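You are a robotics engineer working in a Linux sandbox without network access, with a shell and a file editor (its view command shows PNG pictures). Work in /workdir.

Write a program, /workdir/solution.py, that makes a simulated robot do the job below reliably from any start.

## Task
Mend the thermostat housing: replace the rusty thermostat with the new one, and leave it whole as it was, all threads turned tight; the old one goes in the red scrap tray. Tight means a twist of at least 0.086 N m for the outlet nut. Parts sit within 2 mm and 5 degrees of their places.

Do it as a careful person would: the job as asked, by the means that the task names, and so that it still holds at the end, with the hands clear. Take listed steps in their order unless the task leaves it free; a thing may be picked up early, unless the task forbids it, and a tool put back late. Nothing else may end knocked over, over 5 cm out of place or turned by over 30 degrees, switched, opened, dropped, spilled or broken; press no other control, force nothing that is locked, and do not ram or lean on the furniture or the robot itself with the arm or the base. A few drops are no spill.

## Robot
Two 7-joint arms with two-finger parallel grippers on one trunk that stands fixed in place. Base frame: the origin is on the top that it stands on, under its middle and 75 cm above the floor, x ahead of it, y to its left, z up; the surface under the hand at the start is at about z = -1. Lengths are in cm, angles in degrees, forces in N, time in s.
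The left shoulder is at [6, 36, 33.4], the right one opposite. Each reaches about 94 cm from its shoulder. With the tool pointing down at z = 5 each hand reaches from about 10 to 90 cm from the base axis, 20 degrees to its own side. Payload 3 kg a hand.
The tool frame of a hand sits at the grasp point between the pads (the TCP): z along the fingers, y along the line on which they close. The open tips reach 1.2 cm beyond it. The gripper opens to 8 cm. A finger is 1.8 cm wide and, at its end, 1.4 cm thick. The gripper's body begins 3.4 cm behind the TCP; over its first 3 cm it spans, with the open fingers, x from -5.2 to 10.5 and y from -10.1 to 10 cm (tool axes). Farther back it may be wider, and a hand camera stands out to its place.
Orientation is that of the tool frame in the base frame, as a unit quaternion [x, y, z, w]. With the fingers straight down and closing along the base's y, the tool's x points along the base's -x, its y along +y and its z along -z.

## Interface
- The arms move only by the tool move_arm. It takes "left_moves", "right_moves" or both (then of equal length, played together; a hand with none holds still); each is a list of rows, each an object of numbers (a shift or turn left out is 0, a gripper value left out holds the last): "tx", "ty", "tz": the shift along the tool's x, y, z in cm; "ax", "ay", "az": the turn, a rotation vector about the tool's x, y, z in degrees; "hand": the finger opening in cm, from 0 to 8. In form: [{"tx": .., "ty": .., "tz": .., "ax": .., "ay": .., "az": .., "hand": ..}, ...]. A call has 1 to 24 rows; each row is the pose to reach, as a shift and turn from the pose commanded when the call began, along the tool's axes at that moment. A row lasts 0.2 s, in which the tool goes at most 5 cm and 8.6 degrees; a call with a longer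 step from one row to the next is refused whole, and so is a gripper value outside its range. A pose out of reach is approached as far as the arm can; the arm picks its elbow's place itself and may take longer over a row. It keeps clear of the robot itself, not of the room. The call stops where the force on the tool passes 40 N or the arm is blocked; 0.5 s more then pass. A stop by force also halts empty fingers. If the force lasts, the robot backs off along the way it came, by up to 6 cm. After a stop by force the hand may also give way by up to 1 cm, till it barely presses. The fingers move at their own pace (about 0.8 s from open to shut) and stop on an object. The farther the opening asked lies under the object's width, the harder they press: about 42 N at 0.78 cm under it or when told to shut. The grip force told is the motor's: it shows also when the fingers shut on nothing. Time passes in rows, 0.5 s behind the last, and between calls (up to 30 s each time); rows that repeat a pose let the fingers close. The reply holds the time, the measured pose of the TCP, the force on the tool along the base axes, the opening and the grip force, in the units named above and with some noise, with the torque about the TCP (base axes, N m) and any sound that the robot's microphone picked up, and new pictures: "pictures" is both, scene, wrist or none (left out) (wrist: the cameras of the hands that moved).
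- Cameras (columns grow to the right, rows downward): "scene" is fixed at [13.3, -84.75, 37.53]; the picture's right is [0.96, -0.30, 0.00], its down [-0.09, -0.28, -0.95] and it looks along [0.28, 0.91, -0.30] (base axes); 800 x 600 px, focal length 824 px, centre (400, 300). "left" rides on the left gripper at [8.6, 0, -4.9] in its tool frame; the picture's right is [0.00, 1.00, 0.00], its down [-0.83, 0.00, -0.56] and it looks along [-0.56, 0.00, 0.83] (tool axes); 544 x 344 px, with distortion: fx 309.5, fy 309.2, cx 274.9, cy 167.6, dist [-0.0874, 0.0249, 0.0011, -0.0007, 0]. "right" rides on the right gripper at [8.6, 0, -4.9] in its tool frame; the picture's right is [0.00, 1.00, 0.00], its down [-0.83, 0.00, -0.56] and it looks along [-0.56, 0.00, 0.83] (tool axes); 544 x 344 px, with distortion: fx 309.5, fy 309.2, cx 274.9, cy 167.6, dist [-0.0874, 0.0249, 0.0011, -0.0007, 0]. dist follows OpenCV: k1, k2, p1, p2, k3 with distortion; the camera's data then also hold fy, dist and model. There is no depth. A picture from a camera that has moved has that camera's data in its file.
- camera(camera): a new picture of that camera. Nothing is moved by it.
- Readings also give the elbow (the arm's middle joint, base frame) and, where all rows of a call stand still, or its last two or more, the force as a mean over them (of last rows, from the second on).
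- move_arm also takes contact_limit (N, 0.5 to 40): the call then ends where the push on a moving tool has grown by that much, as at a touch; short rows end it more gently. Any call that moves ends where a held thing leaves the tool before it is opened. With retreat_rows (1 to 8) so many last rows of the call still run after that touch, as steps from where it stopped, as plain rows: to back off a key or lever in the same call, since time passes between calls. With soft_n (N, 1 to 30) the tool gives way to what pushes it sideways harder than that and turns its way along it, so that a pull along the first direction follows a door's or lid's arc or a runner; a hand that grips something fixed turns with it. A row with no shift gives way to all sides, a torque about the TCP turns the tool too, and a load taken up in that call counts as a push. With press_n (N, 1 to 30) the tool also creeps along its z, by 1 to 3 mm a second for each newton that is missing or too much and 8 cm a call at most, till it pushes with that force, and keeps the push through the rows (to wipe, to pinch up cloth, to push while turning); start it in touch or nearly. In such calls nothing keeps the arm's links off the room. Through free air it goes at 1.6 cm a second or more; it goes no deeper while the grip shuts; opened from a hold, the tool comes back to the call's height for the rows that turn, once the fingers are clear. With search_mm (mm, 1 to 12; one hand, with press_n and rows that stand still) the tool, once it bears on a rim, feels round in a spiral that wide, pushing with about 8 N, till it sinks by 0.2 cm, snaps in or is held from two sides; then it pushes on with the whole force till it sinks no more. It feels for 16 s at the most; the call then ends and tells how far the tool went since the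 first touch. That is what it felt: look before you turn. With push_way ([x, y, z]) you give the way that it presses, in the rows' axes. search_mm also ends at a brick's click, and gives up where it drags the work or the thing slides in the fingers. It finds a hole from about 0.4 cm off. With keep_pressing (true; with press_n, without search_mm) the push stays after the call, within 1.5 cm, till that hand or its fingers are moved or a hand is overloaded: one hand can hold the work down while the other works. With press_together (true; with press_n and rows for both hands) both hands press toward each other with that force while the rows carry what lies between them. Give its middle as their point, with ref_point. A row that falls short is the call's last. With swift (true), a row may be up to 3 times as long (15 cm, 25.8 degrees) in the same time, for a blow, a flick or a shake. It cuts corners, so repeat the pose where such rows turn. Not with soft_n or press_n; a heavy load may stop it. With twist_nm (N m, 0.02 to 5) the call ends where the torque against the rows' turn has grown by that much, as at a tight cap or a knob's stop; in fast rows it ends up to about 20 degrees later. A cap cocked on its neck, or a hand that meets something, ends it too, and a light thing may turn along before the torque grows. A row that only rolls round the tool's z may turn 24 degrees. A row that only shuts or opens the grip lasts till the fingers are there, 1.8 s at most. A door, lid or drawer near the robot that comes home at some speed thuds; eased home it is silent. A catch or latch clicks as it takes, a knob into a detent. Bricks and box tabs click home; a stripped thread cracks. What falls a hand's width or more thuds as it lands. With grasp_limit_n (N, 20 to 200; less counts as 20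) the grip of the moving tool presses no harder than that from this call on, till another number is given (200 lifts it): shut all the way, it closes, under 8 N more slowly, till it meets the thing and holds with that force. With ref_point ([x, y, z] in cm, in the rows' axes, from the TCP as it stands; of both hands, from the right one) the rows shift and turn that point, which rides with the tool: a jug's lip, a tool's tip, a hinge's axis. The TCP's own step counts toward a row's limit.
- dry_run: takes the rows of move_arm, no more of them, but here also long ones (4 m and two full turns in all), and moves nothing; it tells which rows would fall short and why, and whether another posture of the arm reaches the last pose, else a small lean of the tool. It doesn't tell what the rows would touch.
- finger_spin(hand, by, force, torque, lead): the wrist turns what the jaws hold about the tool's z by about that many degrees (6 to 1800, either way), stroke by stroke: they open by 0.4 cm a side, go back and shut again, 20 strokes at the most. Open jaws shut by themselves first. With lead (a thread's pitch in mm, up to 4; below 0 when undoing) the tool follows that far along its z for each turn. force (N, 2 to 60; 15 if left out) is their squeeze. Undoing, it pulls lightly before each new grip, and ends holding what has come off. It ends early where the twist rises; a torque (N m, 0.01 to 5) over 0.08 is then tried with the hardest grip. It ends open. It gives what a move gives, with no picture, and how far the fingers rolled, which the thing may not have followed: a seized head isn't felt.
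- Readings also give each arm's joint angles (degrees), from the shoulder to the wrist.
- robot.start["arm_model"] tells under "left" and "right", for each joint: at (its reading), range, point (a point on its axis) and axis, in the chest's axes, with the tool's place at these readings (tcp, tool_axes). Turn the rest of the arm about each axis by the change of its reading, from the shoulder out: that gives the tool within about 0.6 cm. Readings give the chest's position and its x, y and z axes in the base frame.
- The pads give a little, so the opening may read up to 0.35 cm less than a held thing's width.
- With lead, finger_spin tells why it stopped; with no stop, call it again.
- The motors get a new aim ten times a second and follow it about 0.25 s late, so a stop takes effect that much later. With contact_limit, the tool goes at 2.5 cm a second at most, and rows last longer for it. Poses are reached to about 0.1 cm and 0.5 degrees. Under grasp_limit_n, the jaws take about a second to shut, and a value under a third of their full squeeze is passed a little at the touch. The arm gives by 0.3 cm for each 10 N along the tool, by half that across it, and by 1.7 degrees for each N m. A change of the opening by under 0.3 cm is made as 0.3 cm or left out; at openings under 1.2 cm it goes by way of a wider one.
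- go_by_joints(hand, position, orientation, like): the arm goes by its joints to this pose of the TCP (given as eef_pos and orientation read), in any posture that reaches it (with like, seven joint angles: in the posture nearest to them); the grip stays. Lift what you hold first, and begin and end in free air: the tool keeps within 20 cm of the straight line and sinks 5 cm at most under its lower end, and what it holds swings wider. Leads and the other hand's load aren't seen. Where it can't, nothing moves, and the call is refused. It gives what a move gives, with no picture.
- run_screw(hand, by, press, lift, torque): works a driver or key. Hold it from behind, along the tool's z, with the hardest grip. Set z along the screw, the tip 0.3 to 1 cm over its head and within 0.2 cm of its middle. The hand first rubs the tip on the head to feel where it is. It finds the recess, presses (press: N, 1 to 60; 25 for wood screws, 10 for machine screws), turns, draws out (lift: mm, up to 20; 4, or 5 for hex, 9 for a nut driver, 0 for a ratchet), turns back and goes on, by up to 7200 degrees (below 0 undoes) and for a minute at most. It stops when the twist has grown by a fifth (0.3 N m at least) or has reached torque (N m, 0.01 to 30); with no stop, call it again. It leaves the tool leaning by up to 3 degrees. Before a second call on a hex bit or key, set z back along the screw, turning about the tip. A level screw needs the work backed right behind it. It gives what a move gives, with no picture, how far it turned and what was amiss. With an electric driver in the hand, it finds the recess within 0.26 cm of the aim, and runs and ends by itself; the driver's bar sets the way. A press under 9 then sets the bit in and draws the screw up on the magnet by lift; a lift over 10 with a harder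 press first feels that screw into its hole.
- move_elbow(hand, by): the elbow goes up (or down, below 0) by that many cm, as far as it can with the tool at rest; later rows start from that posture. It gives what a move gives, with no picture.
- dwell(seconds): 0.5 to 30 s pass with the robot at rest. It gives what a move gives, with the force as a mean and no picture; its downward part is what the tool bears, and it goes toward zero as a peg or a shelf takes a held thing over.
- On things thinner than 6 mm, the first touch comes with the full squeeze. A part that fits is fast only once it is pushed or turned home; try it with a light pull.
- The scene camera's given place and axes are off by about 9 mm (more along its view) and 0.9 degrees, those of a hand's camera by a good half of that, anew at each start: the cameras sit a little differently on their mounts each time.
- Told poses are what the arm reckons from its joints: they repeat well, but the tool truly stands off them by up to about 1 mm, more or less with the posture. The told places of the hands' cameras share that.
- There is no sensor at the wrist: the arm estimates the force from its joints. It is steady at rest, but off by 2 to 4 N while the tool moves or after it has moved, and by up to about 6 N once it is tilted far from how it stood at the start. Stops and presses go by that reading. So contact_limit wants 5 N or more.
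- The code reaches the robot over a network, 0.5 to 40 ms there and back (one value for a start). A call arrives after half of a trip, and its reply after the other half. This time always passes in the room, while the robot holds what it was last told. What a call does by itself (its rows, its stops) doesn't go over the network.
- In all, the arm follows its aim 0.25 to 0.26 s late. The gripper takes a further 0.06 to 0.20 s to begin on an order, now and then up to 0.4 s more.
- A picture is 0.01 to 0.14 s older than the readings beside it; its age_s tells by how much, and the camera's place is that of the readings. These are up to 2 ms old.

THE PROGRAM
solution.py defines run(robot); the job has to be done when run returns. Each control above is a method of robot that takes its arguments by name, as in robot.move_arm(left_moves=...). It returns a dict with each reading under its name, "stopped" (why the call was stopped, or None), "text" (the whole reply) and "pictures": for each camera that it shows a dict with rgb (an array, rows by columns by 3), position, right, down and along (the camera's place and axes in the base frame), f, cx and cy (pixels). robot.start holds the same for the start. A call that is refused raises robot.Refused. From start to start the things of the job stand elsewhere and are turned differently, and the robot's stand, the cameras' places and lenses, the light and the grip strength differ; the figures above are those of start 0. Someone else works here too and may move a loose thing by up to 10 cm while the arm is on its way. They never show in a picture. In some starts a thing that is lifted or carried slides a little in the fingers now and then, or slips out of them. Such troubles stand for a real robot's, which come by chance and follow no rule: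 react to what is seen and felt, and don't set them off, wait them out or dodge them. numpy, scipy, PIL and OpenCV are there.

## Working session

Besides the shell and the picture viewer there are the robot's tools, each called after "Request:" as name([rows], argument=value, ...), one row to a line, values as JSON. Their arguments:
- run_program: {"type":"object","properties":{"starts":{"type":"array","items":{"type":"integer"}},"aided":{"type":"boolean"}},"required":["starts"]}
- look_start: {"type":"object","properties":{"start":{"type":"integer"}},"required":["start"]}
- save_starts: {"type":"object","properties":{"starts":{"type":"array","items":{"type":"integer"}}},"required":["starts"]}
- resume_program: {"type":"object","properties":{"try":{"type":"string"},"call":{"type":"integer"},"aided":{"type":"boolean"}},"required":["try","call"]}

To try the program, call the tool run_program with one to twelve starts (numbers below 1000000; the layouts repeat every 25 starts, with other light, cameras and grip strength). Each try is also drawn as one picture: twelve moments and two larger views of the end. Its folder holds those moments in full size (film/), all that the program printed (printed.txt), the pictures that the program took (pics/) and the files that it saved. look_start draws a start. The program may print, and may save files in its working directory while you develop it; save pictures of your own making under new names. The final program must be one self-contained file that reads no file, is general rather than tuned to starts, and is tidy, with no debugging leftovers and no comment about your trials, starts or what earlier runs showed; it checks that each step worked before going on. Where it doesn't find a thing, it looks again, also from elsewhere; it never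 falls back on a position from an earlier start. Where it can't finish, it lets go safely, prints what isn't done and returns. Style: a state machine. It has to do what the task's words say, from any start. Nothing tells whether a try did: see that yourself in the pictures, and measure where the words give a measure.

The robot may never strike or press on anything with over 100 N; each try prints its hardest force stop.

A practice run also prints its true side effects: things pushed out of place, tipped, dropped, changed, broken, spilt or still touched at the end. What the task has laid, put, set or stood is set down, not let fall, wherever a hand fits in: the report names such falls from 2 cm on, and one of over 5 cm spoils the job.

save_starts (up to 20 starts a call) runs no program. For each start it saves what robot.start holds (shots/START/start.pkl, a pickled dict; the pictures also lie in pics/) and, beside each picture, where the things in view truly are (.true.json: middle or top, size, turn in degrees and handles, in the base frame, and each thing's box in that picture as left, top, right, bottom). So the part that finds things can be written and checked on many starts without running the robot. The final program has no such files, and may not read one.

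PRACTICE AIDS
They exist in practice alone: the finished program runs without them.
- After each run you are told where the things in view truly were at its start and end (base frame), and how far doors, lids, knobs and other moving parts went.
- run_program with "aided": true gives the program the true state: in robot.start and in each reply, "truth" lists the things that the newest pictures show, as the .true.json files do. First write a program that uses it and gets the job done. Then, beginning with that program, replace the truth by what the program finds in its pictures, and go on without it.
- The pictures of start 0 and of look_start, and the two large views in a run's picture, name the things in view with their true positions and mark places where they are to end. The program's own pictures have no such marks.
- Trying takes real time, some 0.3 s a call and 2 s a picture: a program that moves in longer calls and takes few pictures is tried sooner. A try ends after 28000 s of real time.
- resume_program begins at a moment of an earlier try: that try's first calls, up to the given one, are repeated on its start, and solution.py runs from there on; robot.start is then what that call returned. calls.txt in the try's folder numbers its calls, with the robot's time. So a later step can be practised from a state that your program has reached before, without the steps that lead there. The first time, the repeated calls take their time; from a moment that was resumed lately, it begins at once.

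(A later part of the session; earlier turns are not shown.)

```bash
cd /workdir && sed -n 1640,2010p solution.py
```

```text
# ---------------------------------------------------------------- the job

class State(Enum):
    SURVEY = auto()
    CALIBRATE = auto()
    CHOOSE = auto()
    UNDO_NUT = auto()
    REMOVE_OUTLET = auto()
    SCRAP_OLD = auto()
    FIT_NEW = auto()
    FIT_OUTLET = auto()
    FIT_NUT = auto()
    TIGHTEN_NUT = auto()
    PUT_BACK = auto()
    FINISH = auto()
    RECOVER = auto()
    SEARCH = auto()
    STAND_UP = auto()
    MAKE_WAY = auto()
    GIVE_UP = auto()
    DONE = auto()


# Rounds of views for the left hand; the right hand takes their mirror images.
SURVEY_VIEWS = [[(35, 30, 42, -60, 0), (35, 30, 42, -120, 0), (35, 30, 42, -180, 0)],
                [(33, 24, 42, -155, -22), (33, 24, 42, -30, -22)],
                [(32, 40, 42, 0, 0), (32, 40, 42, 40, -15)]]
# How well a thing has to match after each round; with more of the table seen, the best match is more surely right.
SURVEY_MATCHES = (0.22, 0.16, 0.1)
OUTLET_GRIP, LUG_GRIP = Grip(3.6, 3.26, 5.0, tilts=(0, -15, 15, -28, 30)), Grip(-0.2, 1.84, 3.4)
NECK_GRIP, BODY_GRIP = Grip(8.8, 3.26, 5.0, tilts=(0, -15, 15)), Grip(4.3, 6.92, 8.0, range(0, 360, 60), (0,))
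NUT_SWEEP, THREAD_START, LAST_FLATS = 38, 8, 9
UNSCREWED = frame_at((0, 0, THREAD_FLATS * PITCH / 6), THREAD_START)
PATIENCE = 8


class Job:
    """The state machine: each state's method does one step, checks it and returns the next state."""

    def __init__(self, robot):
        thermostat_grip = Grip(3.15, 1.97, 3.6)
        self.housing = Thing('housing', HOUSING, grip=NECK_GRIP)
        self.outlet = Thing('outlet', OUTLET, period=120, grip=OUTLET_GRIP)
        self.nuts = [Thing('nut', NUT, period=60, grip=Grip(0.3, 1.27, 2.2, range(0, 360, 60))) for _ in STUDS]
        self.old = Thing('rusty thermostat', thermostat_solids('brown', 'brown'), period=ROUND, grip=thermostat_grip)
        self.new = Thing('new thermostat', thermostat_solids('grey', 'rubber'), period=ROUND, grip=thermostat_grip)
        self.tray = Thing('scrap tray', TRAY, period=180)
        self.leaflet = Thing('leaflet', LEAFLET)
        self.seats = {nut: frame_at((*stud, NUT_SEAT), bearing(-stud)) for nut, stud in zip(self.nuts, STUDS)}
        self.seats[self.outlet] = frame_at((0, 0, OUTLET_SEAT))
        self.seats[self.old] = frame_at((0, 0, THERMOSTAT_SEAT))
        self.housing.bear(dict(self.seats))
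        self.seats[self.new] = self.seats[self.old]
        self.bench = Fitter(robot, self.housing, [self.tray, self.leaflet, self.new])
        self.twists = {}
        self.interrupted, self.failures = None, Counter()

    def survey(self):
        """Find the housing, the tray, the leaflet and the new thermostat."""
        bench, pictures, missing = self.bench, [], list(self.bench.things)
        for views, match in zip(SURVEY_VIEWS, SURVEY_MATCHES):
            for arm in bench.arms:
                arm.move([*arm.pose[:2], 42, *arm.pose[3:]], opening=8)
                for view in views:
                    arm.move(np.multiply(view, (1, arm.sign, 1, arm.sign, 1)))
                    pictures.append(bench.look(arm))
                seat_camera([picture for picture in pictures if picture.arm is arm])
            for thing in list(missing):
                frames = [frame_at((18, 0, bench.table), yaw) for yaw in range(0, thing.period, 10)]
                found = [other for other in bench.things if other not in missing]
                for picture, other in product(pictures, found):
                    picture.hide_thing(other)
                if spot(pictures, thing, frames, (40, 60), found, count=16, rise=0.3) > match:
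                    missing.remove(thing)
            if not missing:
                bench.set_table(self.housing.place[2])
                bench.map_table(pictures, self.leaflet)
                return State.CALIBRATE
        raise Trouble('not found: ' + ', '.join(thing.name for thing in missing))

    def calibrate(self):
        """Begin with the arm that stands farther from the housing."""
        bench = self.bench
        bench.take_up(max(bench.arms, key=lambda arm: -arm.sign * self.housing.place[1]))
        bench.calibrate(self.housing)
        bench.set_table(self.housing.place[2])
        return State.CHOOSE

    def choose(self):
        """Tell the next step from what stands where."""
        bench, fitted = self.bench, self.housing.parts
        opening, loose_nut = self.new not in fitted, any(nut in fitted and nut not in self.twists for nut in self.nuts)
        bolted = any(nut in fitted and self.flats_up(nut) < THREAD_FLATS / 2 for nut in self.nuts)
        self.housing.grip = NECK_GRIP if bolted else None if self.outlet in fitted else BODY_GRIP
        self.outlet.grip = OUTLET_GRIP
        due = {State.SEARCH: bench.lost,
               State.CALIBRATE: not any(arm.calibrated for arm in bench.arms),
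               State.MAKE_WAY: bench.hemmed_in and self.housing.grip,
               State.STAND_UP: self.fallen(),
               State.UNDO_NUT: opening and loose_nut,
               State.REMOVE_OUTLET: opening and self.outlet in fitted,
               State.SCRAP_OLD: self.old not in self.tray.parts,
               State.FIT_NEW: opening,
               State.FIT_OUTLET: self.outlet not in fitted,
               State.TIGHTEN_NUT: loose_nut,
               State.FIT_NUT: len(self.twists) < len(self.nuts),
               State.PUT_BACK: self.housing in bench.homes}
        return next((state for state in due if due[state]), State.FINISH)

    def fallen(self):
        """The things that do not stand on the table and that a hand may get at."""
        return [thing for thing in self.bench.things if not (self.bench.stands(thing) or thing in self.bench.hemmed_in)]

    def nut_costs(self, frames, change):
        """What it costs to turn the hardest nut with the housing in each frame, at a price for changing arms."""
        bench = self.bench
        tasks = np.array([swept(grasp_pose(nut, frame @ self.seats[nut], yaw), NUT_SWEEP)
                          for frame in frames for nut in self.nuts for yaw in (0, 180)])
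        costs = [bench.rate(arm, tasks, spare=self.housing)[0] + change * (arm is not bench.arm) for arm in bench.arms]
        return np.reshape(costs, (2, len(frames), 3, 2)).min(3).max(2).min(0)

    def make_room(self, bearable):
        """Where the hands have too little room to turn the nuts, stand the housing in the open."""
        here = self.nut_costs([self.housing.frame], 0)[0]
        if self.housing.grip and here > bearable:
            frame, cost = self.open_place()
            if cost < here - 2:
                self.move_housing(frame)

    def open_place(self):
        """The frame in which the housing is easiest to work on, and what that costs."""
        housing = self.housing
        places = self.bench.free_places(housing, 0.0, (housing.place + HUB) / 2, 24, 3.0)
        if not (places and self.bench.hemmed_in):
            places.append(housing.place)
        moves = list(product(places, (0, -25, 25, -50, 50)))
        frames = [frame_at(place, housing.yaw + turn) for place, turn in moves]
        parked = [nut.place for nut in self.nuts if nut in self.bench.things]
        effort = [np.linalg.norm(place - housing.place) / 8 + abs(turn) / 40
                  + sum(max(14 - np.linalg.norm(place - other), 0) for other in parked) for place, turn in moves]
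        return min(zip(frames, self.nut_costs(frames, 2) + effort), key=lambda option: option[1])

    def move_housing(self, frame):
        bench, housing = self.bench, self.housing
        goal = Goal([frame], host=housing)
        bench.fetch(housing, goal)
        bench.homes.setdefault(housing, frame_at((*housing.place[:2], bench.table), housing.yaw))
        bench.set_down(goal)

    def flats_up(self, nut):
        """By how many flats a nut on its stud is undone."""
        return round((self.housing.parts[nut][2, 3] - NUT_SEAT) / PITCH * 6)

    def reach_nut(self, nut):
        self.bench.reach(nut, [(0, 0), (180, 0)], lambda arm: np.array([0, 4]), NUT_SWEEP)
        self.bench.arm.move(raised(self.bench.arm.pose, TURNING_RISE))
        self.bench.workplace.frame = self.housing.frame

    def undo_nut(self):
        """Take one nut off and stand it on the table."""
        bench, housing = self.bench, self.housing
        nut = next(nut for nut in self.nuts if nut in housing.parts)
        self.make_room(AWKWARD * (0.5 if nut is self.nuts[0] else 1.5))
        self.reach_nut(nut)
        arm = bench.arm
        if not self.flats_up(nut):
            wrench_nut(arm, (0, 30))
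        bench.screw(nut, THREAD_FLATS + 1 - self.flats_up(nut))
        for flat in range(24):
            middle = arm.pose if flat else raised(arm.pose, -TURNING_RISE)
            arm.move(turned(middle, -30))
            arm.jaws(0)
            arm.move(turned(middle, THREAD_START))
            if not bench.is_threaded(housing):
                break
            arm.move(turned(middle, 30))
            arm.jaws(NUT_SLACK)
            arm.move(raised(middle, PITCH / 6))
        else:
            raise Trouble('a nut does not come off')
        housing.bear({**housing.parts, nut: self.seats[nut] @ UNSCREWED})
        bench.lift(nut)
        bench.park()
        return State.CHOOSE

    def remove_outlet(self):
        """Draw the outlet off its studs and stand it on the table."""
        self.bench.shift(self.outlet, Goal(self.bench.parking(self.outlet, (self.housing.place + HUB) / 2)))
        return State.CHOOSE

    def is_scrapped(self):
        """Whether the hand camera shows the rusty thermostat in the scrap tray."""
        self.bench.find(self.tray)
        inside = np.stack(np.meshgrid(np.arange(-6.0, 7), np.arange(-4.0, 5), 2.5), -1)[:, :, 0]
        return np.sum(plan_view([self.bench.look()], carried(self.tray.frame, inside), ['rust'])[0] > 0.4) >= 5

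    def scrap_old(self):
        """Stand the rusty thermostat in the scrap tray."""
        bench, tray = self.bench, self.tray
        seats = [frame_at((x, 0, TRAY_FLOOR), yaw) for x in (0, -2, 2) for yaw in self.old.grip.yaws]
        bench.bring(self.old, Goal(tray.frame @ seats, host=tray))
        seat = bench.hover(tray, seats, 0.6)
        bench.lower(tray.frame @ seat)
        bench.release(seat, tray)
        if not self.is_scrapped():
            raise bench.lose(self.old, 'is not in the scrap tray')
        return State.CHOOSE

    def fit(self, part, seats, depth, tilt):
        bench, housing = self.bench, self.housing
        bench.bring(part, Goal(housing.frame @ seats, host=housing, tilt=tilt))
        bench.release(bench.insert(housing, seats, depth, 0.14), housing)
        if not bench.sits(part, bench.look()):
            raise bench.lose(part, 'does not sit right')

    def fit_new(self):
        """Seat the new thermostat."""
        self.fit(self.new, [frame_at((0, 0, THERMOSTAT_SEAT), yaw) for yaw in self.new.grip.yaws], 0.45, SUNK_TILT)
        return State.CHOOSE

    def fit_outlet(self):
        """Slide the outlet back over the studs."""
        self.make_room(1.5 * AWKWARD)
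        self.fit(self.outlet, [self.seats[self.outlet]], STUD_TOP - OUTLET_SEAT, max(OUTLET_GRIP.tilts))
        return State.CHOOSE

    def fit_nut(self):
        """Start one nut on its thread."""
        bench, housing = self.bench, self.housing
        nut = min((nut for nut in self.nuts if nut not in housing.parts), key=lambda nut: nut in bench.hemmed_in)
        seats = [self.seats[nut] @ UNSCREWED @ frame_at(0, yaw) for yaw in (0, 180)]
        self.make_room(1.5 * AWKWARD)
        bench.bring(nut, Goal(housing.frame @ seats, host=housing, tilt=0, sweep=NUT_SWEEP))
        bench.insert(housing, seats, 0.4, 0.09, NUT_SWEEP)
        arm = bench.arm
        middle = turned(raised(arm.pose, 0.1), -THREAD_START)
        arm.move(turned(middle, -30))
        if not bench.is_threaded(housing):
            raise Trouble('a nut has not caught its thread')
        bench.let_go(seats[0] @ frame_at(0, -THREAD_START), housing)
        arm.jaws(NUT_SLACK)
        arm.move(raised(middle, TURNING_RISE))
        return State.TIGHTEN_NUT

    def tighten_nut(self):
        """Run the started nut down and turn it till the twist says that it is tight."""
        bench = self.bench
        nut = next(nut for nut in self.nuts if nut in self.housing.parts and nut not in self.twists)
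        if np.linalg.norm(bench.arm.position - grasp_pose(nut, bench.frame(nut), 0)[:3]) > 0.6:
            self.reach_nut(nut)
        bench.screw(nut, min(LAST_FLATS - self.flats_up(nut), 0))
        twist = bench.tighten(nut)
        self.housing.bear({**self.housing.parts, nut: self.seats[nut]})
        bench.arm.move(raised(bench.arm.pose, 3.5), step=1.0)
        if not bench.sits(nut, bench.look()):
            raise Trouble('a nut does not bear on the outlet')
        self.twists[nut] = twist
        return State.CHOOSE

    def put_back(self):
        """Return the housing to where it was taken from."""
        self.move_housing(self.bench.homes[self.housing])
        del self.bench.homes[self.housing]
        return State.CHOOSE

    def finish(self):
        """Take the hand clear of the work."""
        self.bench.withdraw()
        print('Done. Twists of the nuts:', ', '.join(f'{twist:.2f} N m' for twist in self.twists.values()))
        return State.DONE

    def recover(self):
        """Empty the hand after a step that failed."""
        bench = self.bench
        if not bench.arm or self.failures[self.interrupted] > PATIENCE:
            return State.GIVE_UP
        bench.balks.update([thing for thing in bench.hemmed_in if bench.balks[thing] < 3])
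        bench.free_hand()
        return State.CHOOSE

    def search(self):
        """Find a lost thing: in its seat, or else wherever it lies."""
        bench, housing, thing = self.bench, self.housing, self.bench.lost[-1]
        if housing in bench.things:
            if not bench.arm.calibrated:
                bench.calibrate(housing)
            seat = self.seats[thing] @ UNSCREWED if thing in self.nuts else self.seats.get(thing)
            if seat is not None and bench.finds_seated(thing, housing, seat):
                return State.CHOOSE
        bench.search(thing, housing.place + (0, 0, OUTLET_SEAT))
        if bench.stands(thing):
            del self.failures[State.STAND_UP]
        return State.CHOOSE

    def stand_up(self):
        """Stand a fallen part on the table.

        Where no hand gets at it, the outlet is taken by its top lug, and the rusty thermostat may stay in the tray.
        """
        bench, part = self.bench, self.fallen()[0]
        try:
            bench.pick_up_fallen(part)
        except OutOfReach:
            if part is self.old and self.tray.distance(carried(part.frame, part.corners.mean(0)[None])) < 0:
                bench.detach(part)
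                self.tray.bear({part: np.linalg.inv(self.tray.frame) @ part.frame})
                return State.CHOOSE
            if part is not self.outlet:
                raise
            part.grip = LUG_GRIP._replace(beside=1.05 * STUDS[np.argmax(STUDS @ part.frame[2, :2])])
            bench.pick_up_fallen(part)
        bench.park()
        return State.CHOOSE

    def make_way(self):
        """Move the neighbour that hinders most away from a thing that no hand gets at; after a failure, the next."""
        bench = self.bench
        sought = next(iter(bench.hemmed_in))
        movable = [thing for thing in bench.things
                   if thing.grip and bench.stands(thing) and thing not in bench.hemmed_in]
        movable.sort(key=lambda thing: thing.distance(sought.place[None]) - thing.top)
        neighbour = movable and movable[self.failures[State.MAKE_WAY] % len(movable)]
        try:
            if neighbour is self.housing:
                self.move_housing(self.open_place()[0])
            elif neighbour:
                bench.shift(neighbour, Goal(bench.parking(neighbour, (neighbour.place + HUB) / 2)))
        finally:
            bench.hemmed_in.clear()
        if sought in bench.things and not bench.stands(sought):
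            bench.miss(sought)
        return State.CHOOSE

    def give_up(self):
        """Let go safely and tell what is left."""
        bench = self.bench
        for step in (bench.free_hand, bench.lay_down, bench.withdraw) if bench.arm else ():
            with suppress(Trouble, bench.robot.Refused):
                step()
        done = {'scrapping the rusty thermostat': self.old in self.tray.parts,
                'seating the new thermostat': self.new in self.housing.parts,
                'refitting the outlet': self.new in self.housing.parts and self.outlet in self.housing.parts,
                'tightening the nuts': len(self.twists) == len(self.nuts),
                'putting the housing back': self.housing not in bench.homes}
        print('Not done:', ', '.join(step for step in done if not done[step]) or 'taking the hand clear')
        return State.DONE

    def work(self, state):
        while state is not State.DONE:
            try:
                state = getattr(self, state.name.lower())()
            except (Trouble, self.bench.robot.Refused) as trouble:
                print(f'{state.name}: {trouble}')
                if state is not State.RECOVER:
                    self.interrupted = state
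                self.failures[self.interrupted] += 1
                state = State.RECOVER


def run(robot):
    Job(robot).work(State.SURVEY)
```

Request:
run_program(starts=[4000,4023,4011,4013,4006,4001,4002,4003,4004,4005,4008,4009], aided=false)

```text
start 4000: the program ran to its end; ended at 1445 s after 926 calls; force stops 0; side effects: none; picture: runs/063_start4000/film.png
truly, at the start (base frame, cm): thermostat housing middle [20.7, -6.7, 3.8], turned -86.0 degrees; new thermostat middle [22.6, -26.7, 1.7], turned 70.0 degrees; water outlet middle [22.5, -6.2, 7.9], turned -86.0 degrees; outlet nut middle [26.3, -5.9, 7.4], turned -86.0 degrees; outlet nut middle [18.5, -2.1, 7.4], turned -86.0 degrees; outlet nut middle [19.1, -10.7, 7.4], turned -86.0 degrees; scrap top [17.3, 9.8, 0.1], turned -78.0 degrees; leaflet middle [49.9, -9.6, 12.9], turned -67.0 degrees
truly, at the end (base frame, cm): thermostat housing middle [20.6, -6.7, 3.8], turned -86.0 degrees; water outlet middle [22.5, -6.2, 7.9], turned -86.0 degrees; outlet nut middle [26.2, -5.8, 7.4], turned 32.0 degrees; outlet nut middle [18.4, -2.0, 7.4], turned -29.0 degrees; outlet nut middle [19.0, -10.7, 7.4], turned -87.0 degrees; rusty thermostat middle [17.6, 7.8, 2.1], turned 110.0 degrees; scrap top [17.3, 9.8, 0.1], turned -78.0 degrees; leaflet middle [49.9, -9.6, 12.9], turned -67.0 degrees; red scrap tray middle [17.3, 9.8, 1.2], turned -78.0 degrees
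UNDO_NUT: the left arm stopped: stopped in row 6 (left hand): the held thing left the tool; the commanded pose is now the measured one
RECOVER: the nut has slipped out of the fingers
Done. Twists of the nuts: 0.15 N m, 0.19 N m, 0.13 N m

start 4023: the program ran to its end; ended at 1313 s after 900 calls; force stops 0; side effects: none; picture: runs/063_start4023/film.png
truly, at the start (base frame, cm): thermostat housing middle [16.5, 10.7, 3.8], turned 119.0 degrees; new thermostat middle [-1.4, 19.8, 1.8], turned 123.0 degrees; water outlet middle [15.1, 9.4, 7.9], turned 119.0 degrees; outlet nut middle [11.8, 7.5, 7.4], turned 119.0 degrees; outlet nut middle [20.4, 7.4, 7.4], turned 119.0 degrees; outlet nut middle [16.2, 15.0, 7.4], turned 119.0 degrees
truly, at the end (base frame, cm): thermostat housing middle [25.7, 9.5, 3.8], turned 91.0 degrees; new thermostat middle [9.1, 22.6, 1.9], turned 129.0 degrees; water outlet middle [23.9, -11.9, 2.7], turned 91.0 degrees; outlet nut middle [29.0, -4.0, 0.2], turned 150.0 degrees; outlet nut middle [24.0, -0.9, 0.2], turned -151.0 degrees; outlet nut middle [27.0, 28.0, 0.2], turned -90.0 degrees; rusty thermostat middle [5.3, -13.6, 2.2], turned 117.0 degrees; scrap top [3.3, -13.8, 0.1], turned -173.0 degrees; cylinder head middle [16.7, 117.3, 6.9], turned 88.0 degrees
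UNDO_NUT: something stands where the housing was to go
FIT_NEW: the right arm stopped: stopped in row 5 (right hand): the held thing left the tool; the commanded pose is now the measured one
RECOVER: the new thermostat has slipped out of the fingers
STAND_UP: no hand gets there
STAND_UP: no hand gets there
STAND_UP: no hand gets there
MAKE_WAY: no hand gets there
STAND_UP: no hand gets there
STAND_UP: no hand gets there
STAND_UP: no hand gets there
STAND_UP: no hand gets there
STAND_UP: no hand gets there
STAND_UP: no hand gets there
Not done: seating the new thermostat, refitting the outlet, tightening the nuts, putting the housing back

start 4011: the program ran to its end; ended at 1439 s after 925 calls; force stops 0; side effects: none; picture: runs/063_start4011/film.png
truly, at the start (base frame, cm): thermostat housing middle [22.2, -18.7, 3.3], turned -42.0 degrees; water outlet middle [23.1, -17.0, 7.4], turned -42.0 degrees; outlet nut middle [25.6, -14.2, 6.9], turned -42.0 degrees; outlet nut middle [17.4, -16.9, 6.9], turned -42.0 degrees; outlet nut middle [23.9, -22.7, 6.9], turned -42.0 degrees; scrap top [21.3, 19.6, -0.4], turned -93.0 degrees; leaflet middle [45.1, -4.1, 12.4], turned -90.0 degrees
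truly, at the end (base frame, cm): thermostat housing middle [22.1, -18.6, 3.3], turned -42.0 degrees; water outlet middle [23.1, -16.9, 7.4], turned -42.0 degrees; outlet nut middle [25.6, -14.1, 6.9], turned 14.0 degrees; outlet nut middle [17.3, -16.8, 6.9], turned -46.0 degrees; outlet nut middle [23.8, -22.6, 6.9], turned -105.0 degrees; rusty thermostat middle [21.6, 17.6, 1.6], turned -144.0 degrees; scrap top [21.3, 19.6, -0.4], turned -93.0 degrees; leaflet middle [45.1, -4.1, 12.4], turned -90.0 degrees; red scrap tray middle [21.3, 19.6, 0.7], turned -93.0 degrees
Done. Twists of the nuts: 0.24 N m, 0.20 N m, 0.17 N m

start 4013: the program ran to its end; ended at 1478 s after 959 calls; force stops 0; side effects: none; picture: runs/063_start4013/film.png
truly, at the start (base frame, cm): thermostat housing middle [19.3, 17.7, 3.6], turned 43.0 degrees; new thermostat middle [0.6, 16.2, 1.5], turned 59.0 degrees; water outlet middle [17.7, 18.8, 7.7], turned 43.0 degrees; outlet nut middle [17.0, 13.1, 7.2], turned 43.0 degrees; outlet nut middle [23.4, 19.0, 7.2], turned 43.0 degrees; scrap top [10.4, -11.9, -0.1], turned 91.0 degrees
truly, at the end (base frame, cm): thermostat housing middle [19.2, 17.5, 3.6], turned 43.0 degrees; new thermostat middle [18.4, 17.7, 3.7], turned 153.0 degrees; water outlet middle [17.6, 18.6, 7.7], turned 43.0 degrees; outlet nut middle [15.0, 21.4, 7.2], turned 159.0 degrees; outlet nut middle [17.0, 12.9, 7.2], turned 39.0 degrees; outlet nut middle [23.3, 18.8, 7.2], turned 160.0 degrees; rusty thermostat middle [10.8, -10.0, 1.9], turned 100.0 degrees; scrap top [10.4, -11.9, -0.1], turned 91.0 degrees; red scrap tray middle [10.4, -11.9, 1.0], turned 91.0 degrees
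Done. Twists of the nuts: 0.14 N m, 0.24 N m, 0.13 N m

start 4006: the program ran to its end; ended at 1438 s after 901 calls; force stops 0; side effects: none; picture: runs/063_start4006/film.png
truly, at the start (base frame, cm): thermostat housing middle [7.6, -14.6, 3.5], turned -22.0 degrees; new thermostat middle [26.5, -10.4, 1.4], turned -109.0 degrees; water outlet middle [7.9, -12.7, 7.5], turned -22.0 degrees; outlet nut middle [2.5, -14.5, 7.0], turned -22.0 degrees; scrap top [11.4, 13.3, -0.3], turned -81.0 degrees; leaflet middle [44.8, -17.0, 12.6], turned -87.0 degrees
truly, at the end (base frame, cm): thermostat housing middle [7.6, -14.5, 3.5], turned -22.0 degrees; water outlet middle [7.9, -12.6, 7.5], turned -23.0 degrees; outlet nut middle [9.4, -9.1, 7.1], turned 96.0 degrees; outlet nut middle [2.5, -14.4, 7.1], turned 95.0 degrees; outlet nut middle [10.5, -17.7, 7.1], turned 155.0 degrees; rusty thermostat middle [11.2, 13.3, 1.8], turned 169.0 degrees; scrap top [11.4, 13.3, -0.3], turned -81.0 degrees; leaflet middle [44.8, -17.0, 12.6], turned -87.0 degrees; red scrap tray middle [11.4, 13.3, 0.8], turned -81.0 degrees
Done. Twists of the nuts: 0.23 N m, 0.13 N m, 0.30 N m

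start 4001: the program ran to its end; ended at 1435 s after 906 calls; force stops 0; side effects: none; picture: runs/063_start4001/film.png
truly, at the start (base frame, cm): thermostat housing middle [20.0, -12.0, 3.6], turned -72.0 degrees; new thermostat middle [33.2, -25.9, 1.5], turned 172.0 degrees; water outlet middle [21.6, -11.0, 7.6], turned -72.0 degrees; outlet nut middle [25.2, -9.8, 7.1], turned -72.0 degrees; outlet nut middle [16.7, -8.1, 7.1], turned -72.0 degrees; outlet nut middle [19.5, -16.3, 7.1], turned -72.0 degrees; scrap top [15.0, 21.2, -0.2], turned -80.0 degrees; leaflet middle [50.0, -8.7, 12.7], turned -75.0 degrees
truly, at the end (base frame, cm): thermostat housing middle [16.8, -14.8, 3.6], turned -26.0 degrees; water outlet middle [17.2, -12.9, 7.6], turned -26.0 degrees; outlet nut middle [18.9, -9.5, 7.1], turned 84.0 degrees; outlet nut middle [19.5, -18.1, 7.2], turned 148.0 degrees; rusty thermostat middle [15.3, 19.2, 1.9], turned 170.0 degrees; scrap top [15.0, 21.2, -0.2], turned -80.0 degrees; leaflet middle [50.0, -8.7, 12.7], turned -75.0 degrees
UNDO_NUT: the nut cannot be turned: stopped in row 23 (left hand): the held thing left the tool; the commanded pose is now the measured one
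Done. Twists of the nuts: 0.21 N m, 0.13 N m, 0.17 N m

start 4002: the program ran to its end; ended at 1345 s after 834 calls; force stops 0; side effects: none; picture: runs/063_start4002/film.png
truly, at the start (base frame, cm): thermostat housing middle [19.2, -11.5, 4.1], turned -105.0 degrees; new thermostat middle [22.9, -30.5, 2.0], turned 130.0 degrees; water outlet middle [21.1, -11.6, 8.1], turned -105.0 degrees; outlet nut middle [24.7, -12.6, 7.7], turned -105.0 degrees; outlet nut middle [18.6, -6.4, 7.7], turned -105.0 degrees; outlet nut middle [16.3, -14.8, 7.7], turned -105.0 degrees; scrap top [19.8, 11.5, 0.3], turned -87.0 degrees; leaflet middle [47.7, -26.1, 13.2], turned -80.0 degrees; red scrap tray middle [19.8, 11.5, 1.4], turned -87.0 degrees
truly, at the end (base frame, cm): thermostat housing middle [19.3, -11.3, 4.1], turned -105.0 degrees; new thermostat middle [20.1, -11.1, 4.2], turned 155.0 degrees; water outlet middle [21.2, -11.4, 8.1], turned -105.0 degrees; outlet nut middle [24.9, -12.3, 7.7], turned 13.0 degrees; outlet nut middle [18.7, -6.2, 7.7], turned -48.0 degrees; outlet nut middle [16.5, -14.6, 7.7], turned 12.0 degrees; rusty thermostat middle [19.8, 9.4, 2.4], turned -177.0 degrees; scrap top [19.8, 11.5, 0.3], turned -87.0 degrees; red scrap tray middle [19.8, 11.5, 1.4], turned -87.0 degrees; leaflet middle [47.7, -26.1, 13.2], turned -80.0 degrees
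Done. Twists of the nuts: 0.25 N m, 0.20 N m, 0.20 N m

start 4003: the program ran to its end; ended at 1431 s after 922 calls; force stops 0; side effects: none; picture: runs/063_start4003/film.png
truly, at the start (base frame, cm): thermostat housing middle [11.6, 15.7, 4.1], turned -48.0 degrees; new thermostat middle [16.4, -3.9, 2.0], turned -3.0 degrees; water outlet middle [12.7, 17.3, 8.1], turned -48.0 degrees; outlet nut middle [15.5, 19.8, 7.7], turned -48.0 degrees; outlet nut middle [7.1, 18.1, 7.7], turned -48.0 degrees; outlet nut middle [12.8, 11.6, 7.7], turned -48.0 degrees; rusty thermostat middle [11.8, 16.5, 4.2], turned -48.0 degrees; scrap top [25.7, 36.3, 0.3], turned -96.0 degrees; leaflet middle [51.0, 16.9, 13.2], turned -84.0 degrees; red scrap tray middle [25.7, 36.3, 1.4], turned -96.0 degrees
truly, at the end (base frame, cm): thermostat housing middle [11.6, 15.8, 4.1], turned -48.0 degrees; new thermostat middle [11.7, 16.6, 4.2], turned -28.0 degrees; water outlet middle [12.7, 17.4, 8.1], turned -49.0 degrees; outlet nut middle [15.5, 19.9, 7.7], turned -50.0 degrees; outlet nut middle [7.0, 18.2, 7.7], turned 10.0 degrees; outlet nut middle [12.8, 11.7, 7.7], turned 70.0 degrees; rusty thermostat middle [25.6, 34.4, 2.4], turned -67.0 degrees; scrap top [25.7, 36.3, 0.3], turned -96.0 degrees; leaflet middle [51.0, 16.9, 13.2], turned -84.0 degrees
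SCRAP_OLD: the rusty thermostat does not come down
Done. Twists of the nuts: 0.13 N m, 0.15 N m, 0.15 N m

start 4004: the program ran to its end; ended at 1376 s after 876 calls; force stops 0; side effects: none; picture: runs/063_start4004/film.png
truly, at the start (base frame, cm): thermostat housing middle [21.7, -21.9, 3.8], turned -59.0 degrees; new thermostat middle [27.1, -37.0, 1.7], turned 109.0 degrees; water outlet middle [23.1, -20.6, 7.9], turned -59.0 degrees; outlet nut middle [26.3, -18.6, 7.4], turned -59.0 degrees; outlet nut middle [17.7, -18.8, 7.4], turned -59.0 degrees; outlet nut middle [22.1, -26.2, 7.4], turned -59.0 degrees; leaflet middle [43.4, -2.7, 12.9], turned -66.0 degrees
truly, at the end (base frame, cm): thermostat housing middle [21.7, -22.0, 3.8], turned -59.0 degrees; water outlet middle [23.1, -20.7, 7.9], turned -59.0 degrees; outlet nut middle [26.3, -18.7, 7.4], turned -122.0 degrees; outlet nut middle [17.6, -18.8, 7.4], turned 58.0 degrees; outlet nut middle [22.1, -26.3, 7.4], turned 59.0 degrees; rusty thermostat middle [18.1, 8.1, 2.1], turned -108.0 degrees; leaflet middle [43.4, -2.7, 12.9], turned -66.0 degrees; red scrap tray middle [17.6, 10.2, 1.2], turned -77.0 degrees
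Done. Twists of the nuts: 0.20 N m, 0.12 N m, 0.27 N m

start 4005: the program ran to its end; ended at 1601 s after 1094 calls; force stops 0; side effects: none; picture: runs/063_start4005/film.png
truly, at the start (base frame, cm): thermostat housing middle [18.1, 12.6, 3.4], turned -154.0 degrees; new thermostat middle [10.3, -10.1, 1.4], turned -71.0 degrees; water outlet middle [19.3, 11.1, 7.5], turned -154.0 degrees; outlet nut middle [20.9, 7.7, 7.0], turned -154.0 degrees; outlet nut middle [21.5, 16.4, 7.0], turned -154.0 degrees; outlet nut middle [13.8, 12.6, 7.0], turned -154.0 degrees; scrap top [29.1, 39.7, -0.3], turned -105.0 degrees; leaflet middle [44.5, -4.1, 12.5], turned -107.0 degrees; red scrap tray middle [29.1, 39.7, 0.8], turned -105.0 degrees
truly, at the end (base frame, cm): thermostat housing middle [18.0, 12.6, 3.4], turned -154.0 degrees; new thermostat middle [18.8, 12.3, 3.6], turned -75.0 degrees; water outlet middle [19.2, 11.2, 7.5], turned -154.0 degrees; outlet nut middle [20.9, 7.8, 7.0], turned 24.0 degrees; outlet nut middle [21.5, 16.4, 7.0], turned 143.0 degrees; outlet nut middle [13.7, 12.6, 7.0], turned -37.0 degrees; rusty thermostat middle [28.4, 37.7, 1.8], turned 41.0 degrees; scrap top [29.1, 39.7, -0.3], turned -105.0 degrees; leaflet middle [44.5, -4.1, 12.5], turned -107.0 degrees
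FIT_NUT: the right arm stopped: stopped in row 3 (right hand): the held thing left the tool; the commanded pose is now the measured one
RECOVER: the nut has slipped out of the fingers
FIT_NUT: the right arm stopped: stopped in row 3 (right hand): the held thing left the tool; the commanded pose is now the measured one
RECOVER: the nut has slipped out of the fingers
Done. Twists of the nuts: 0.12 N m, 0.29 N m, 0.20 N m

start 4008: the program ran to its end; ended at 1444 s after 923 calls; force stops 0; side effects: none; picture: runs/063_start4008/film.png
truly, at the start (base frame, cm): thermostat housing middle [20.3, -2.4, 3.3], turned -116.0 degrees; new thermostat middle [11.7, -22.4, 1.2], turned 146.0 degrees; water outlet middle [22.2, -2.8, 7.4], turned -116.0 degrees; outlet nut middle [25.6, -4.5, 6.9], turned -116.0 degrees; outlet nut middle [20.8, 2.7, 6.9], turned -116.0 degrees; outlet nut middle [17.0, -5.1, 6.9], turned -116.0 degrees; scrap top [19.6, 18.7, -0.4], turned -88.0 degrees; leaflet middle [44.7, 0.2, 12.4], turned -85.0 degrees; red scrap tray middle [19.6, 18.7, 0.7], turned -88.0 degrees
truly, at the end (base frame, cm): thermostat housing middle [20.3, -2.4, 3.3], turned -116.0 degrees; water outlet middle [22.2, -2.8, 7.4], turned -116.0 degrees; outlet nut middle [25.6, -4.5, 6.9], turned 123.0 degrees; outlet nut middle [20.7, 2.7, 6.9], turned -177.0 degrees; outlet nut middle [16.9, -5.1, 6.9], turned -178.0 degrees; rusty thermostat middle [19.4, 18.4, 1.6], turned 123.0 degrees; scrap top [19.6, 18.7, -0.4], turned -88.0 degrees; leaflet middle [44.7, 0.2, 12.4], turned -85.0 degrees; red scrap tray middle [19.6, 18.7, 0.7], turned -88.0 degrees
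Done. Twists of the nuts: 0.29 N m, 0.22 N m, 0.26 N m

start 4009: the program ran to its end; ended at 1393 s after 899 calls; force stops 0; side effects: none; picture: runs/063_start4009/film.png
truly, at the start (base frame, cm): thermostat housing middle [21.9, -11.5, 3.3], turned -99.0 degrees; new thermostat middle [9.5, -22.5, 1.2], turned -90.0 degrees; water outlet middle [23.8, -11.3, 7.3], turned -99.0 degrees; outlet nut middle [27.6, -11.9, 6.9], turned -99.0 degrees; outlet nut middle [20.8, -6.5, 6.9], turned -99.0 degrees; outlet nut middle [19.5, -15.1, 6.9], turned -99.0 degrees; leaflet middle [48.5, -13.6, 12.4], turned -91.0 degrees; red scrap tray middle [24.8, 16.0, 0.6], turned -99.0 degrees
truly, at the end (base frame, cm): thermostat housing middle [22.1, -11.8, 3.3], turned -97.0 degrees; new thermostat middle [22.9, -11.5, 3.4], turned 62.0 degrees; water outlet middle [24.0, -11.6, 7.3], turned -97.0 degrees; outlet nut middle [27.8, -12.1, 6.9], turned 19.0 degrees; outlet nut middle [20.9, -6.9, 6.9], turned 20.0 degrees; outlet nut middle [19.8, -15.4, 6.9], turned 138.0 degrees; leaflet middle [48.5, -13.6, 12.4], turned -91.0 degrees; red scrap tray middle [24.8, 16.0, 0.6], turned -99.0 degrees
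Done. Twists of the nuts: 0.16 N m, 0.22 N m, 0.22 N m
```

```bash
cd /workdir && ls runs/063_start4001 && cat runs/063_start4001/printed.txt && ls runs/063_start4001/pics | wc -l && head -150 runs/063_start4001/calls.txt | cut -c1-220
```

```text
calls.txt
film
film.png
pics
printed.txt
solution.py
UNDO_NUT: the nut cannot be turned: stopped in row 23 (left hand): the held thing left the tool; the commanded pose is now the measured one
Done. Twists of the nuts: 0.21 N m, 0.13 N m, 0.17 N m
304
1 1.6 s move_arm
2 4.1 s move_arm
3 4.1 s camera
4 6.3 s move_arm
5 6.3 s camera
6 8.5 s move_arm
7 8.5 s camera
8 9.8 s move_arm
9 11.9 s move_arm
10 11.9 s camera
11 14.1 s move_arm
12 14.1 s camera
13 16.3 s move_arm
14 16.3 s camera
15 24.5 s go_by_joints
16 27.9 s go_by_joints
17 30.0 s go_by_joints
18 33.9 s go_by_joints
19 34.0 s dry_run
20 34.7 s move_arm
21 37.6 s move_arm
22 38.3 s move_arm
23 38.3 s camera
24 38.6 s dry_run
25 39.3 s move_arm
26 42.2 s move_arm
27 42.9 s move_arm
28 42.9 s camera
29 43.2 s dry_run
30 43.9 s move_arm
31 46.8 s move_arm
32 47.5 s move_arm
33 47.5 s camera
34 48.1 s dry_run
35 48.9 s move_arm
36 51.0 s move_arm
37 51.0 s camera
38 53.2 s move_arm
39 53.2 s camera
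40 54.1 s move_arm
41 55.6 s move_arm
42 56.3 s move_arm
43 57.0 s move_arm
44 58.2 s move_arm
45 59.1 s move_arm
46 61.2 s move_arm
47 62.2 s move_arm
48 63.5 s move_arm
49 64.4 s move_arm
50 72.7 s move_arm
51 81.0 s move_arm
52 89.1 s move_arm
53 90.0 s move_arm
54 90.0 s camera
55 98.8 s move_arm
56 107.3 s move_arm
57 116.1 s move_arm
58 117.0 s move_arm
59 117.0 s camera
60 125.8 s move_arm
61 133.9 s move_arm
62 142.1 s move_arm
63 145.8 s move_arm
64 145.8 s camera
65 154.9 s move_arm
66 163.4 s move_arm
67 171.6 s move_arm
68 172.6 s move_arm
69 172.6 s camera
70 174.0 s move_arm
71 175.1 s move_arm
72 176.8 s move_arm
73 178.0 s move_arm
74 179.3 s move_arm
75 179.3 s camera
76 181.7 s move_arm
77 182.4 s move_arm
78 182.5 s camera
79 183.4 s move_arm
80 183.5 s camera
81 184.5 s dry_run
82 185.4 s move_arm
83 190.7 s move_arm
84 190.7 s camera
85 196.1 s move_arm
86 196.1 s camera
87 198.2 s move_arm
88 198.9 s move_arm
89 199.8 s move_arm
90 201.2 s move_arm
91 201.2 s camera
92 201.3 s dry_run
93 202.4 s move_arm
94 207.7 s move_arm
95 209.8 s move_arm
96 209.8 s camera
97 212.1 s move_arm
98 212.1 s camera
99 212.9 s move_arm
100 214.4 s move_arm
101 215.1 s move_arm
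102 215.8 s move_arm
103 217.1 s move_arm
104 218.3 s move_arm
105 220.5 s move_arm
106 221.4 s move_arm
107 222.7 s move_arm
108 223.6 s move_arm
109 231.7 s move_arm
110 240.0 s move_arm
111 248.4 s move_arm
112 249.3 s move_arm
113 249.3 s camera
114 258.0 s move_arm
115 267.0 s move_arm
116 275.3 s move_arm
117 276.2 s move_arm
118 276.3 s camera
119 284.5 s move_arm
120 293.5 s move_arm
121 302.2 s move_arm
122 305.5 s move_arm
123 305.6 s camera
124 314.4 s move_arm
125 323.2 s move_arm
126 331.7 s move_arm
127 332.6 s move_arm
128 332.6 s camera
129 334.1 s move_arm
130 335.2 s move_arm
131 336.9 s move_arm
132 338.0 s move_arm
133 339.3 s move_arm
134 339.4 s camera
135 341.8 s move_arm
136 342.5 s move_arm
137 342.6 s camera
138 343.5 s move_arm
139 343.5 s camera
140 344.4 s dry_run
141 345.3 s move_arm
142 350.6 s move_arm
143 355.5 s move_arm
144 355.5 s camera
145 360.9 s move_arm
146 360.9 s camera
147 363.1 s move_arm
148 363.8 s move_arm
149 365.1 s move_arm
150 366.4 s move_arm
```

View /workdir/runs/063_start4001/film.png

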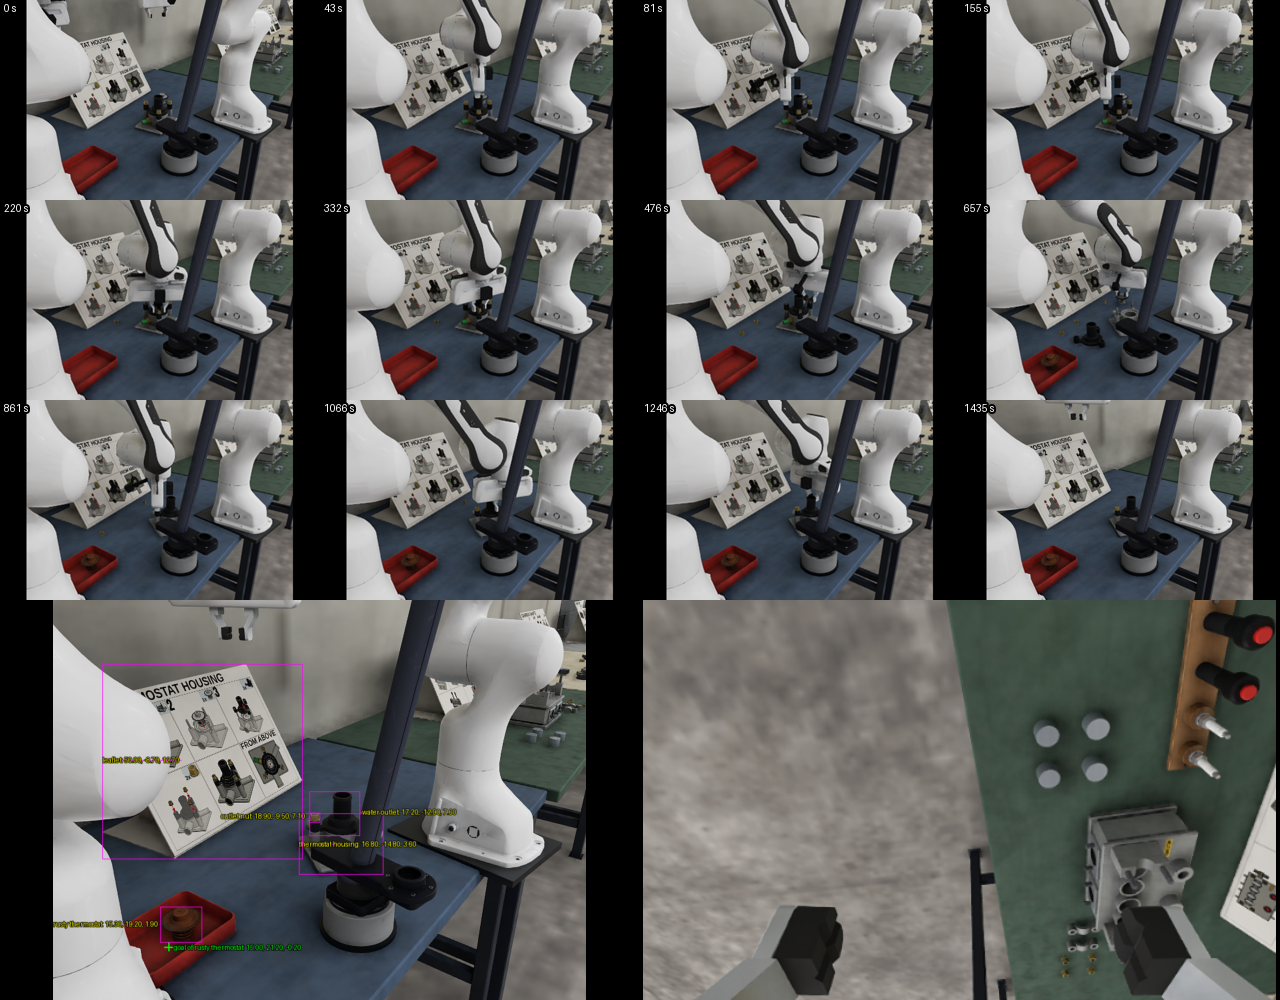

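View /workdir/runs/063_start4023/film.png

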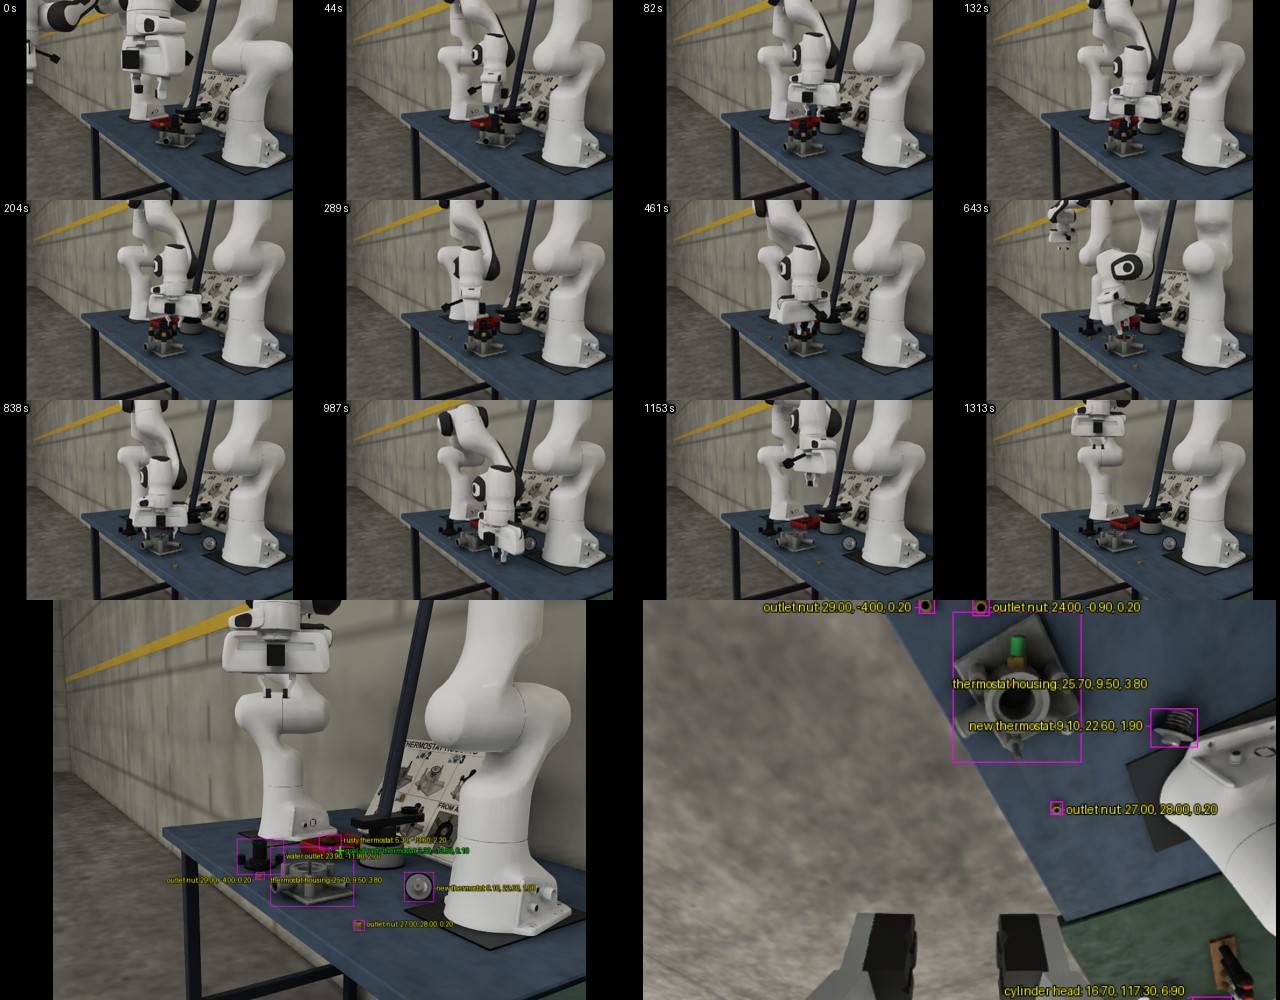

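```bash
cd /workdir && cat mont.py; ls runs/063_start4001/pics | grep png | tr '\n' ' '; echo; ls dev; grep camera runs/063_start4001/calls.txt | awk '{printf "%d:%s@%s ", NR, $1, $2}'
```

```text
import sys,cv2,numpy as np
def mont(files,out,cols=3,w=640,labels=None):
    ims=[]
    for i,f in enumerate(files):
        im=cv2.imread(f) if isinstance(f,str) else f
        h=int(im.shape[0]*w/im.shape[1])
        im=cv2.resize(im,(w,h),interpolation=cv2.INTER_AREA if w<im.shape[1] else cv2.INTER_CUBIC)
        cv2.putText(im,str(labels[i] if labels else (f[-28:] if isinstance(f,str) else i)),(5,18),0,0.55,(0,255,255),1)
        ims.append(im)
    H=max(i.shape[0] for i in ims)
    ims=[np.pad(i,((0,H-i.shape[0]),(0,0),(0,0))) for i in ims]
    while len(ims)%cols: ims.append(np.zeros_like(ims[0]))
    cv2.imwrite(out,np.vstack([np.hstack(ims[i:i+cols]) for i in range(0,len(ims),cols)]))
if __name__=='__main__':
    mont(sys.argv[4:],sys.argv[1],int(sys.argv[2]),int(sys.argv[3]))
000_left.png 000_right.png 000_scene.png 003_left.png 006_left.png 008_left.png 012_right.png 014_right.png 016_right.png 028_left.png 034_left.png 039_left.png 044_left.png 047_left.png 067_left.png 075_left.png 083_left.png 091_left.png 097_left.png 101_left.png 103_left.png 107_left.png 110_left.png 115_left.png 121_left.png 123_left.png 140_left.png 147_left.png 153_left.png 160_left.png 166_left.png 169_left.png 171_left.png 177_left.png 179_left.png 184_left.png 189_left.png 191_left.png 207_left.png 213_left.png 219_left.png 229_left.png 231_left.png 242_left.png 248_left.png 251_left.png 253_left.png 257_left.png 259_left.png 264_left.png 269_left.png 273_left.png 275_left.png 280_left.png 282_left.png 286_left.png 288_left.png 293_left.png 298_left.png 300_left.png 305_left.png 307_left.png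 311_left.png 313_left.png 318_left.png 323_left.png 325_left.png 330_left.png 332_left.png 336_left.png 338_left.png 343_left.png 344_left.png 348_left.png 350_left.png 356_left.png 358_left.png 363_left.png 365_left.png 368_left.png 372_left.png 376_left.png 378_left.png 383_left.png 385_left.png 391_left.png 393_left.png 398_left.png 402_left.png 410_left.png 412_left.png 423_left.png 425_left.png 429_left.png 431_left.png 438_left.png 449_left.png 454_left.png 460_left.png 470_left.png 480_left.png 491_left.png 501_left.png 511_left.png 521_left.png 531_left.png 542_left.png 567_left.png 592_left.png 617_left.png 619_left.png 624_left.png 626_left.png 631_left.png 633_left.png 637_left.png 639_left.png 651_left.png 661_left.png 667_left.png 672_left.png 682_left.png 692_left.png 702_left.png 713_left.png 723_left.png 733_left.png 743_left.png 753_left.png 779_left.png 781_left.png 788_left.png 790_left.png 798_left.png 800_left.png 805_left.png 807_left.png 819_left.png 830_left.png 841_left.png 846_left.png 852_left.png 862_left.png 872_left.png 882_left.png 892_left.png 902_left.png 912_left.png 923_left.png 933_left.png 958_left.png 960_left.png 
aid.py
base0.py
bases.pkl
batch.sh
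dims.json
dr.sh
drop.py
e1.py
e10.py
e11.py
e12.py
e13.py
e14.py
e2.py
e3.py
e4.py
e5.py
e6.py
e7.py
e8.py
e9.py
geo.py
geofit.py
kin0.py
layouts.json
layouts.py
log.py
mount0.npy
off.py
p1.py
p2.py
raw.py
seated.py
sim.py
sum.sh
sv.py
tr.sh
v.py
z.py
1:3@4.1 2:5@6.3 3:7@8.5 4:10@11.9 5:12@14.1 6:14@16.3 7:23@38.3 8:28@42.9 9:33@47.5 10:37@51.0 11:39@53.2 12:54@90.0 13:59@117.0 14:64@145.8 15:69@172.6 16:75@179.3 17:78@182.5 18:80@183.5 19:84@190.7 20:86@196.1 21:91@201.2 22:96@209.8 23:98@212.1 24:113@249.3 25:118@276.3 26:123@305.6 27:128@332.6 28:134@339.4 29:137@342.6 30:139@343.5 31:144@355.5 32:146@360.9 33:151@366.4 34:155@371.6 35:157@373.8 36:172@412.1 37:177@438.3 38:182@467.2 39:191@496.4 40:193@498.8 41:202@527.9 42:208@534.5 43:211@537.8 44:213@538.7 45:217@543.4 46:219@548.8 47:224@553.9 48:228@558.6 49:232@561.2 50:234@562.2 51:239@567.4 52:241@569.4 53:245@575.2 54:247@579.6 55:252@584.8 56:256@596.2 57:258@598.0 58:263@602.2 59:265@604.2 60:269@610.3 61:271@614.7 62:276@620.0 63:280@623.9 64:282@626.4 65:287@630.5 66:289@631.5 67:293@637.6 68:295@639.6 69:300@644.7 70:301@644.8 71:305@650.3 72:307@652.9 73:312@657.1 74:314@658.1 75:319@667.2 76:321@669.2 77:324@672.2 78:328@675.2 79:332@679.4 80:334@681.4 81:339@687.0 82:341@688.0 83:346@697.6 84:348@698.7 85:353@707.9 86:357@711.1 87:365@725.8 88:367@729.8 89:377@737.2 90:379@738.2 91:383@743.9 92:385@745.3 93:392@750.9 94:402@783.2 95:407@808.8 96:412@835.4 97:422@844.7 98:432@854.3 99:442@863.8 100:452@873.3 101:462@882.8 102:472@892.4 103:482@902.1 104:492@911.8 105:517@932.1 106:542@952.3 107:566@971.9 108:568@973.3 109:573@980.7 110:575@985.7 111:580@989.8 112:582@990.8 113:586@998.1 114:588@999.8 115:599@1008.2 116:609@1040.0 117:614@1066.8 118:619@1092.8 119:629@1102.5 120:639@1112.0 121:649@1121.6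 122:659@1131.1 123:669@1140.7 124:679@1150.2 125:689@1159.7 126:699@1169.3 127:724@1189.5 128:726@1191.0 129:733@1202.0 130:735@1207.0 131:743@1213.0 132:745@1214.0 133:750@1223.2 134:752@1224.7 135:764@1234.2 136:775@1242.6 137:785@1275.7 138:790@1301.9 139:795@1328.0 140:805@1337.5 141:815@1347.0 142:825@1356.6 143:835@1366.2 144:845@1375.7 145:855@1385.7 146:865@1395.3 147:875@1404.7 148:900@1424.9 149:902@1426.3 
```

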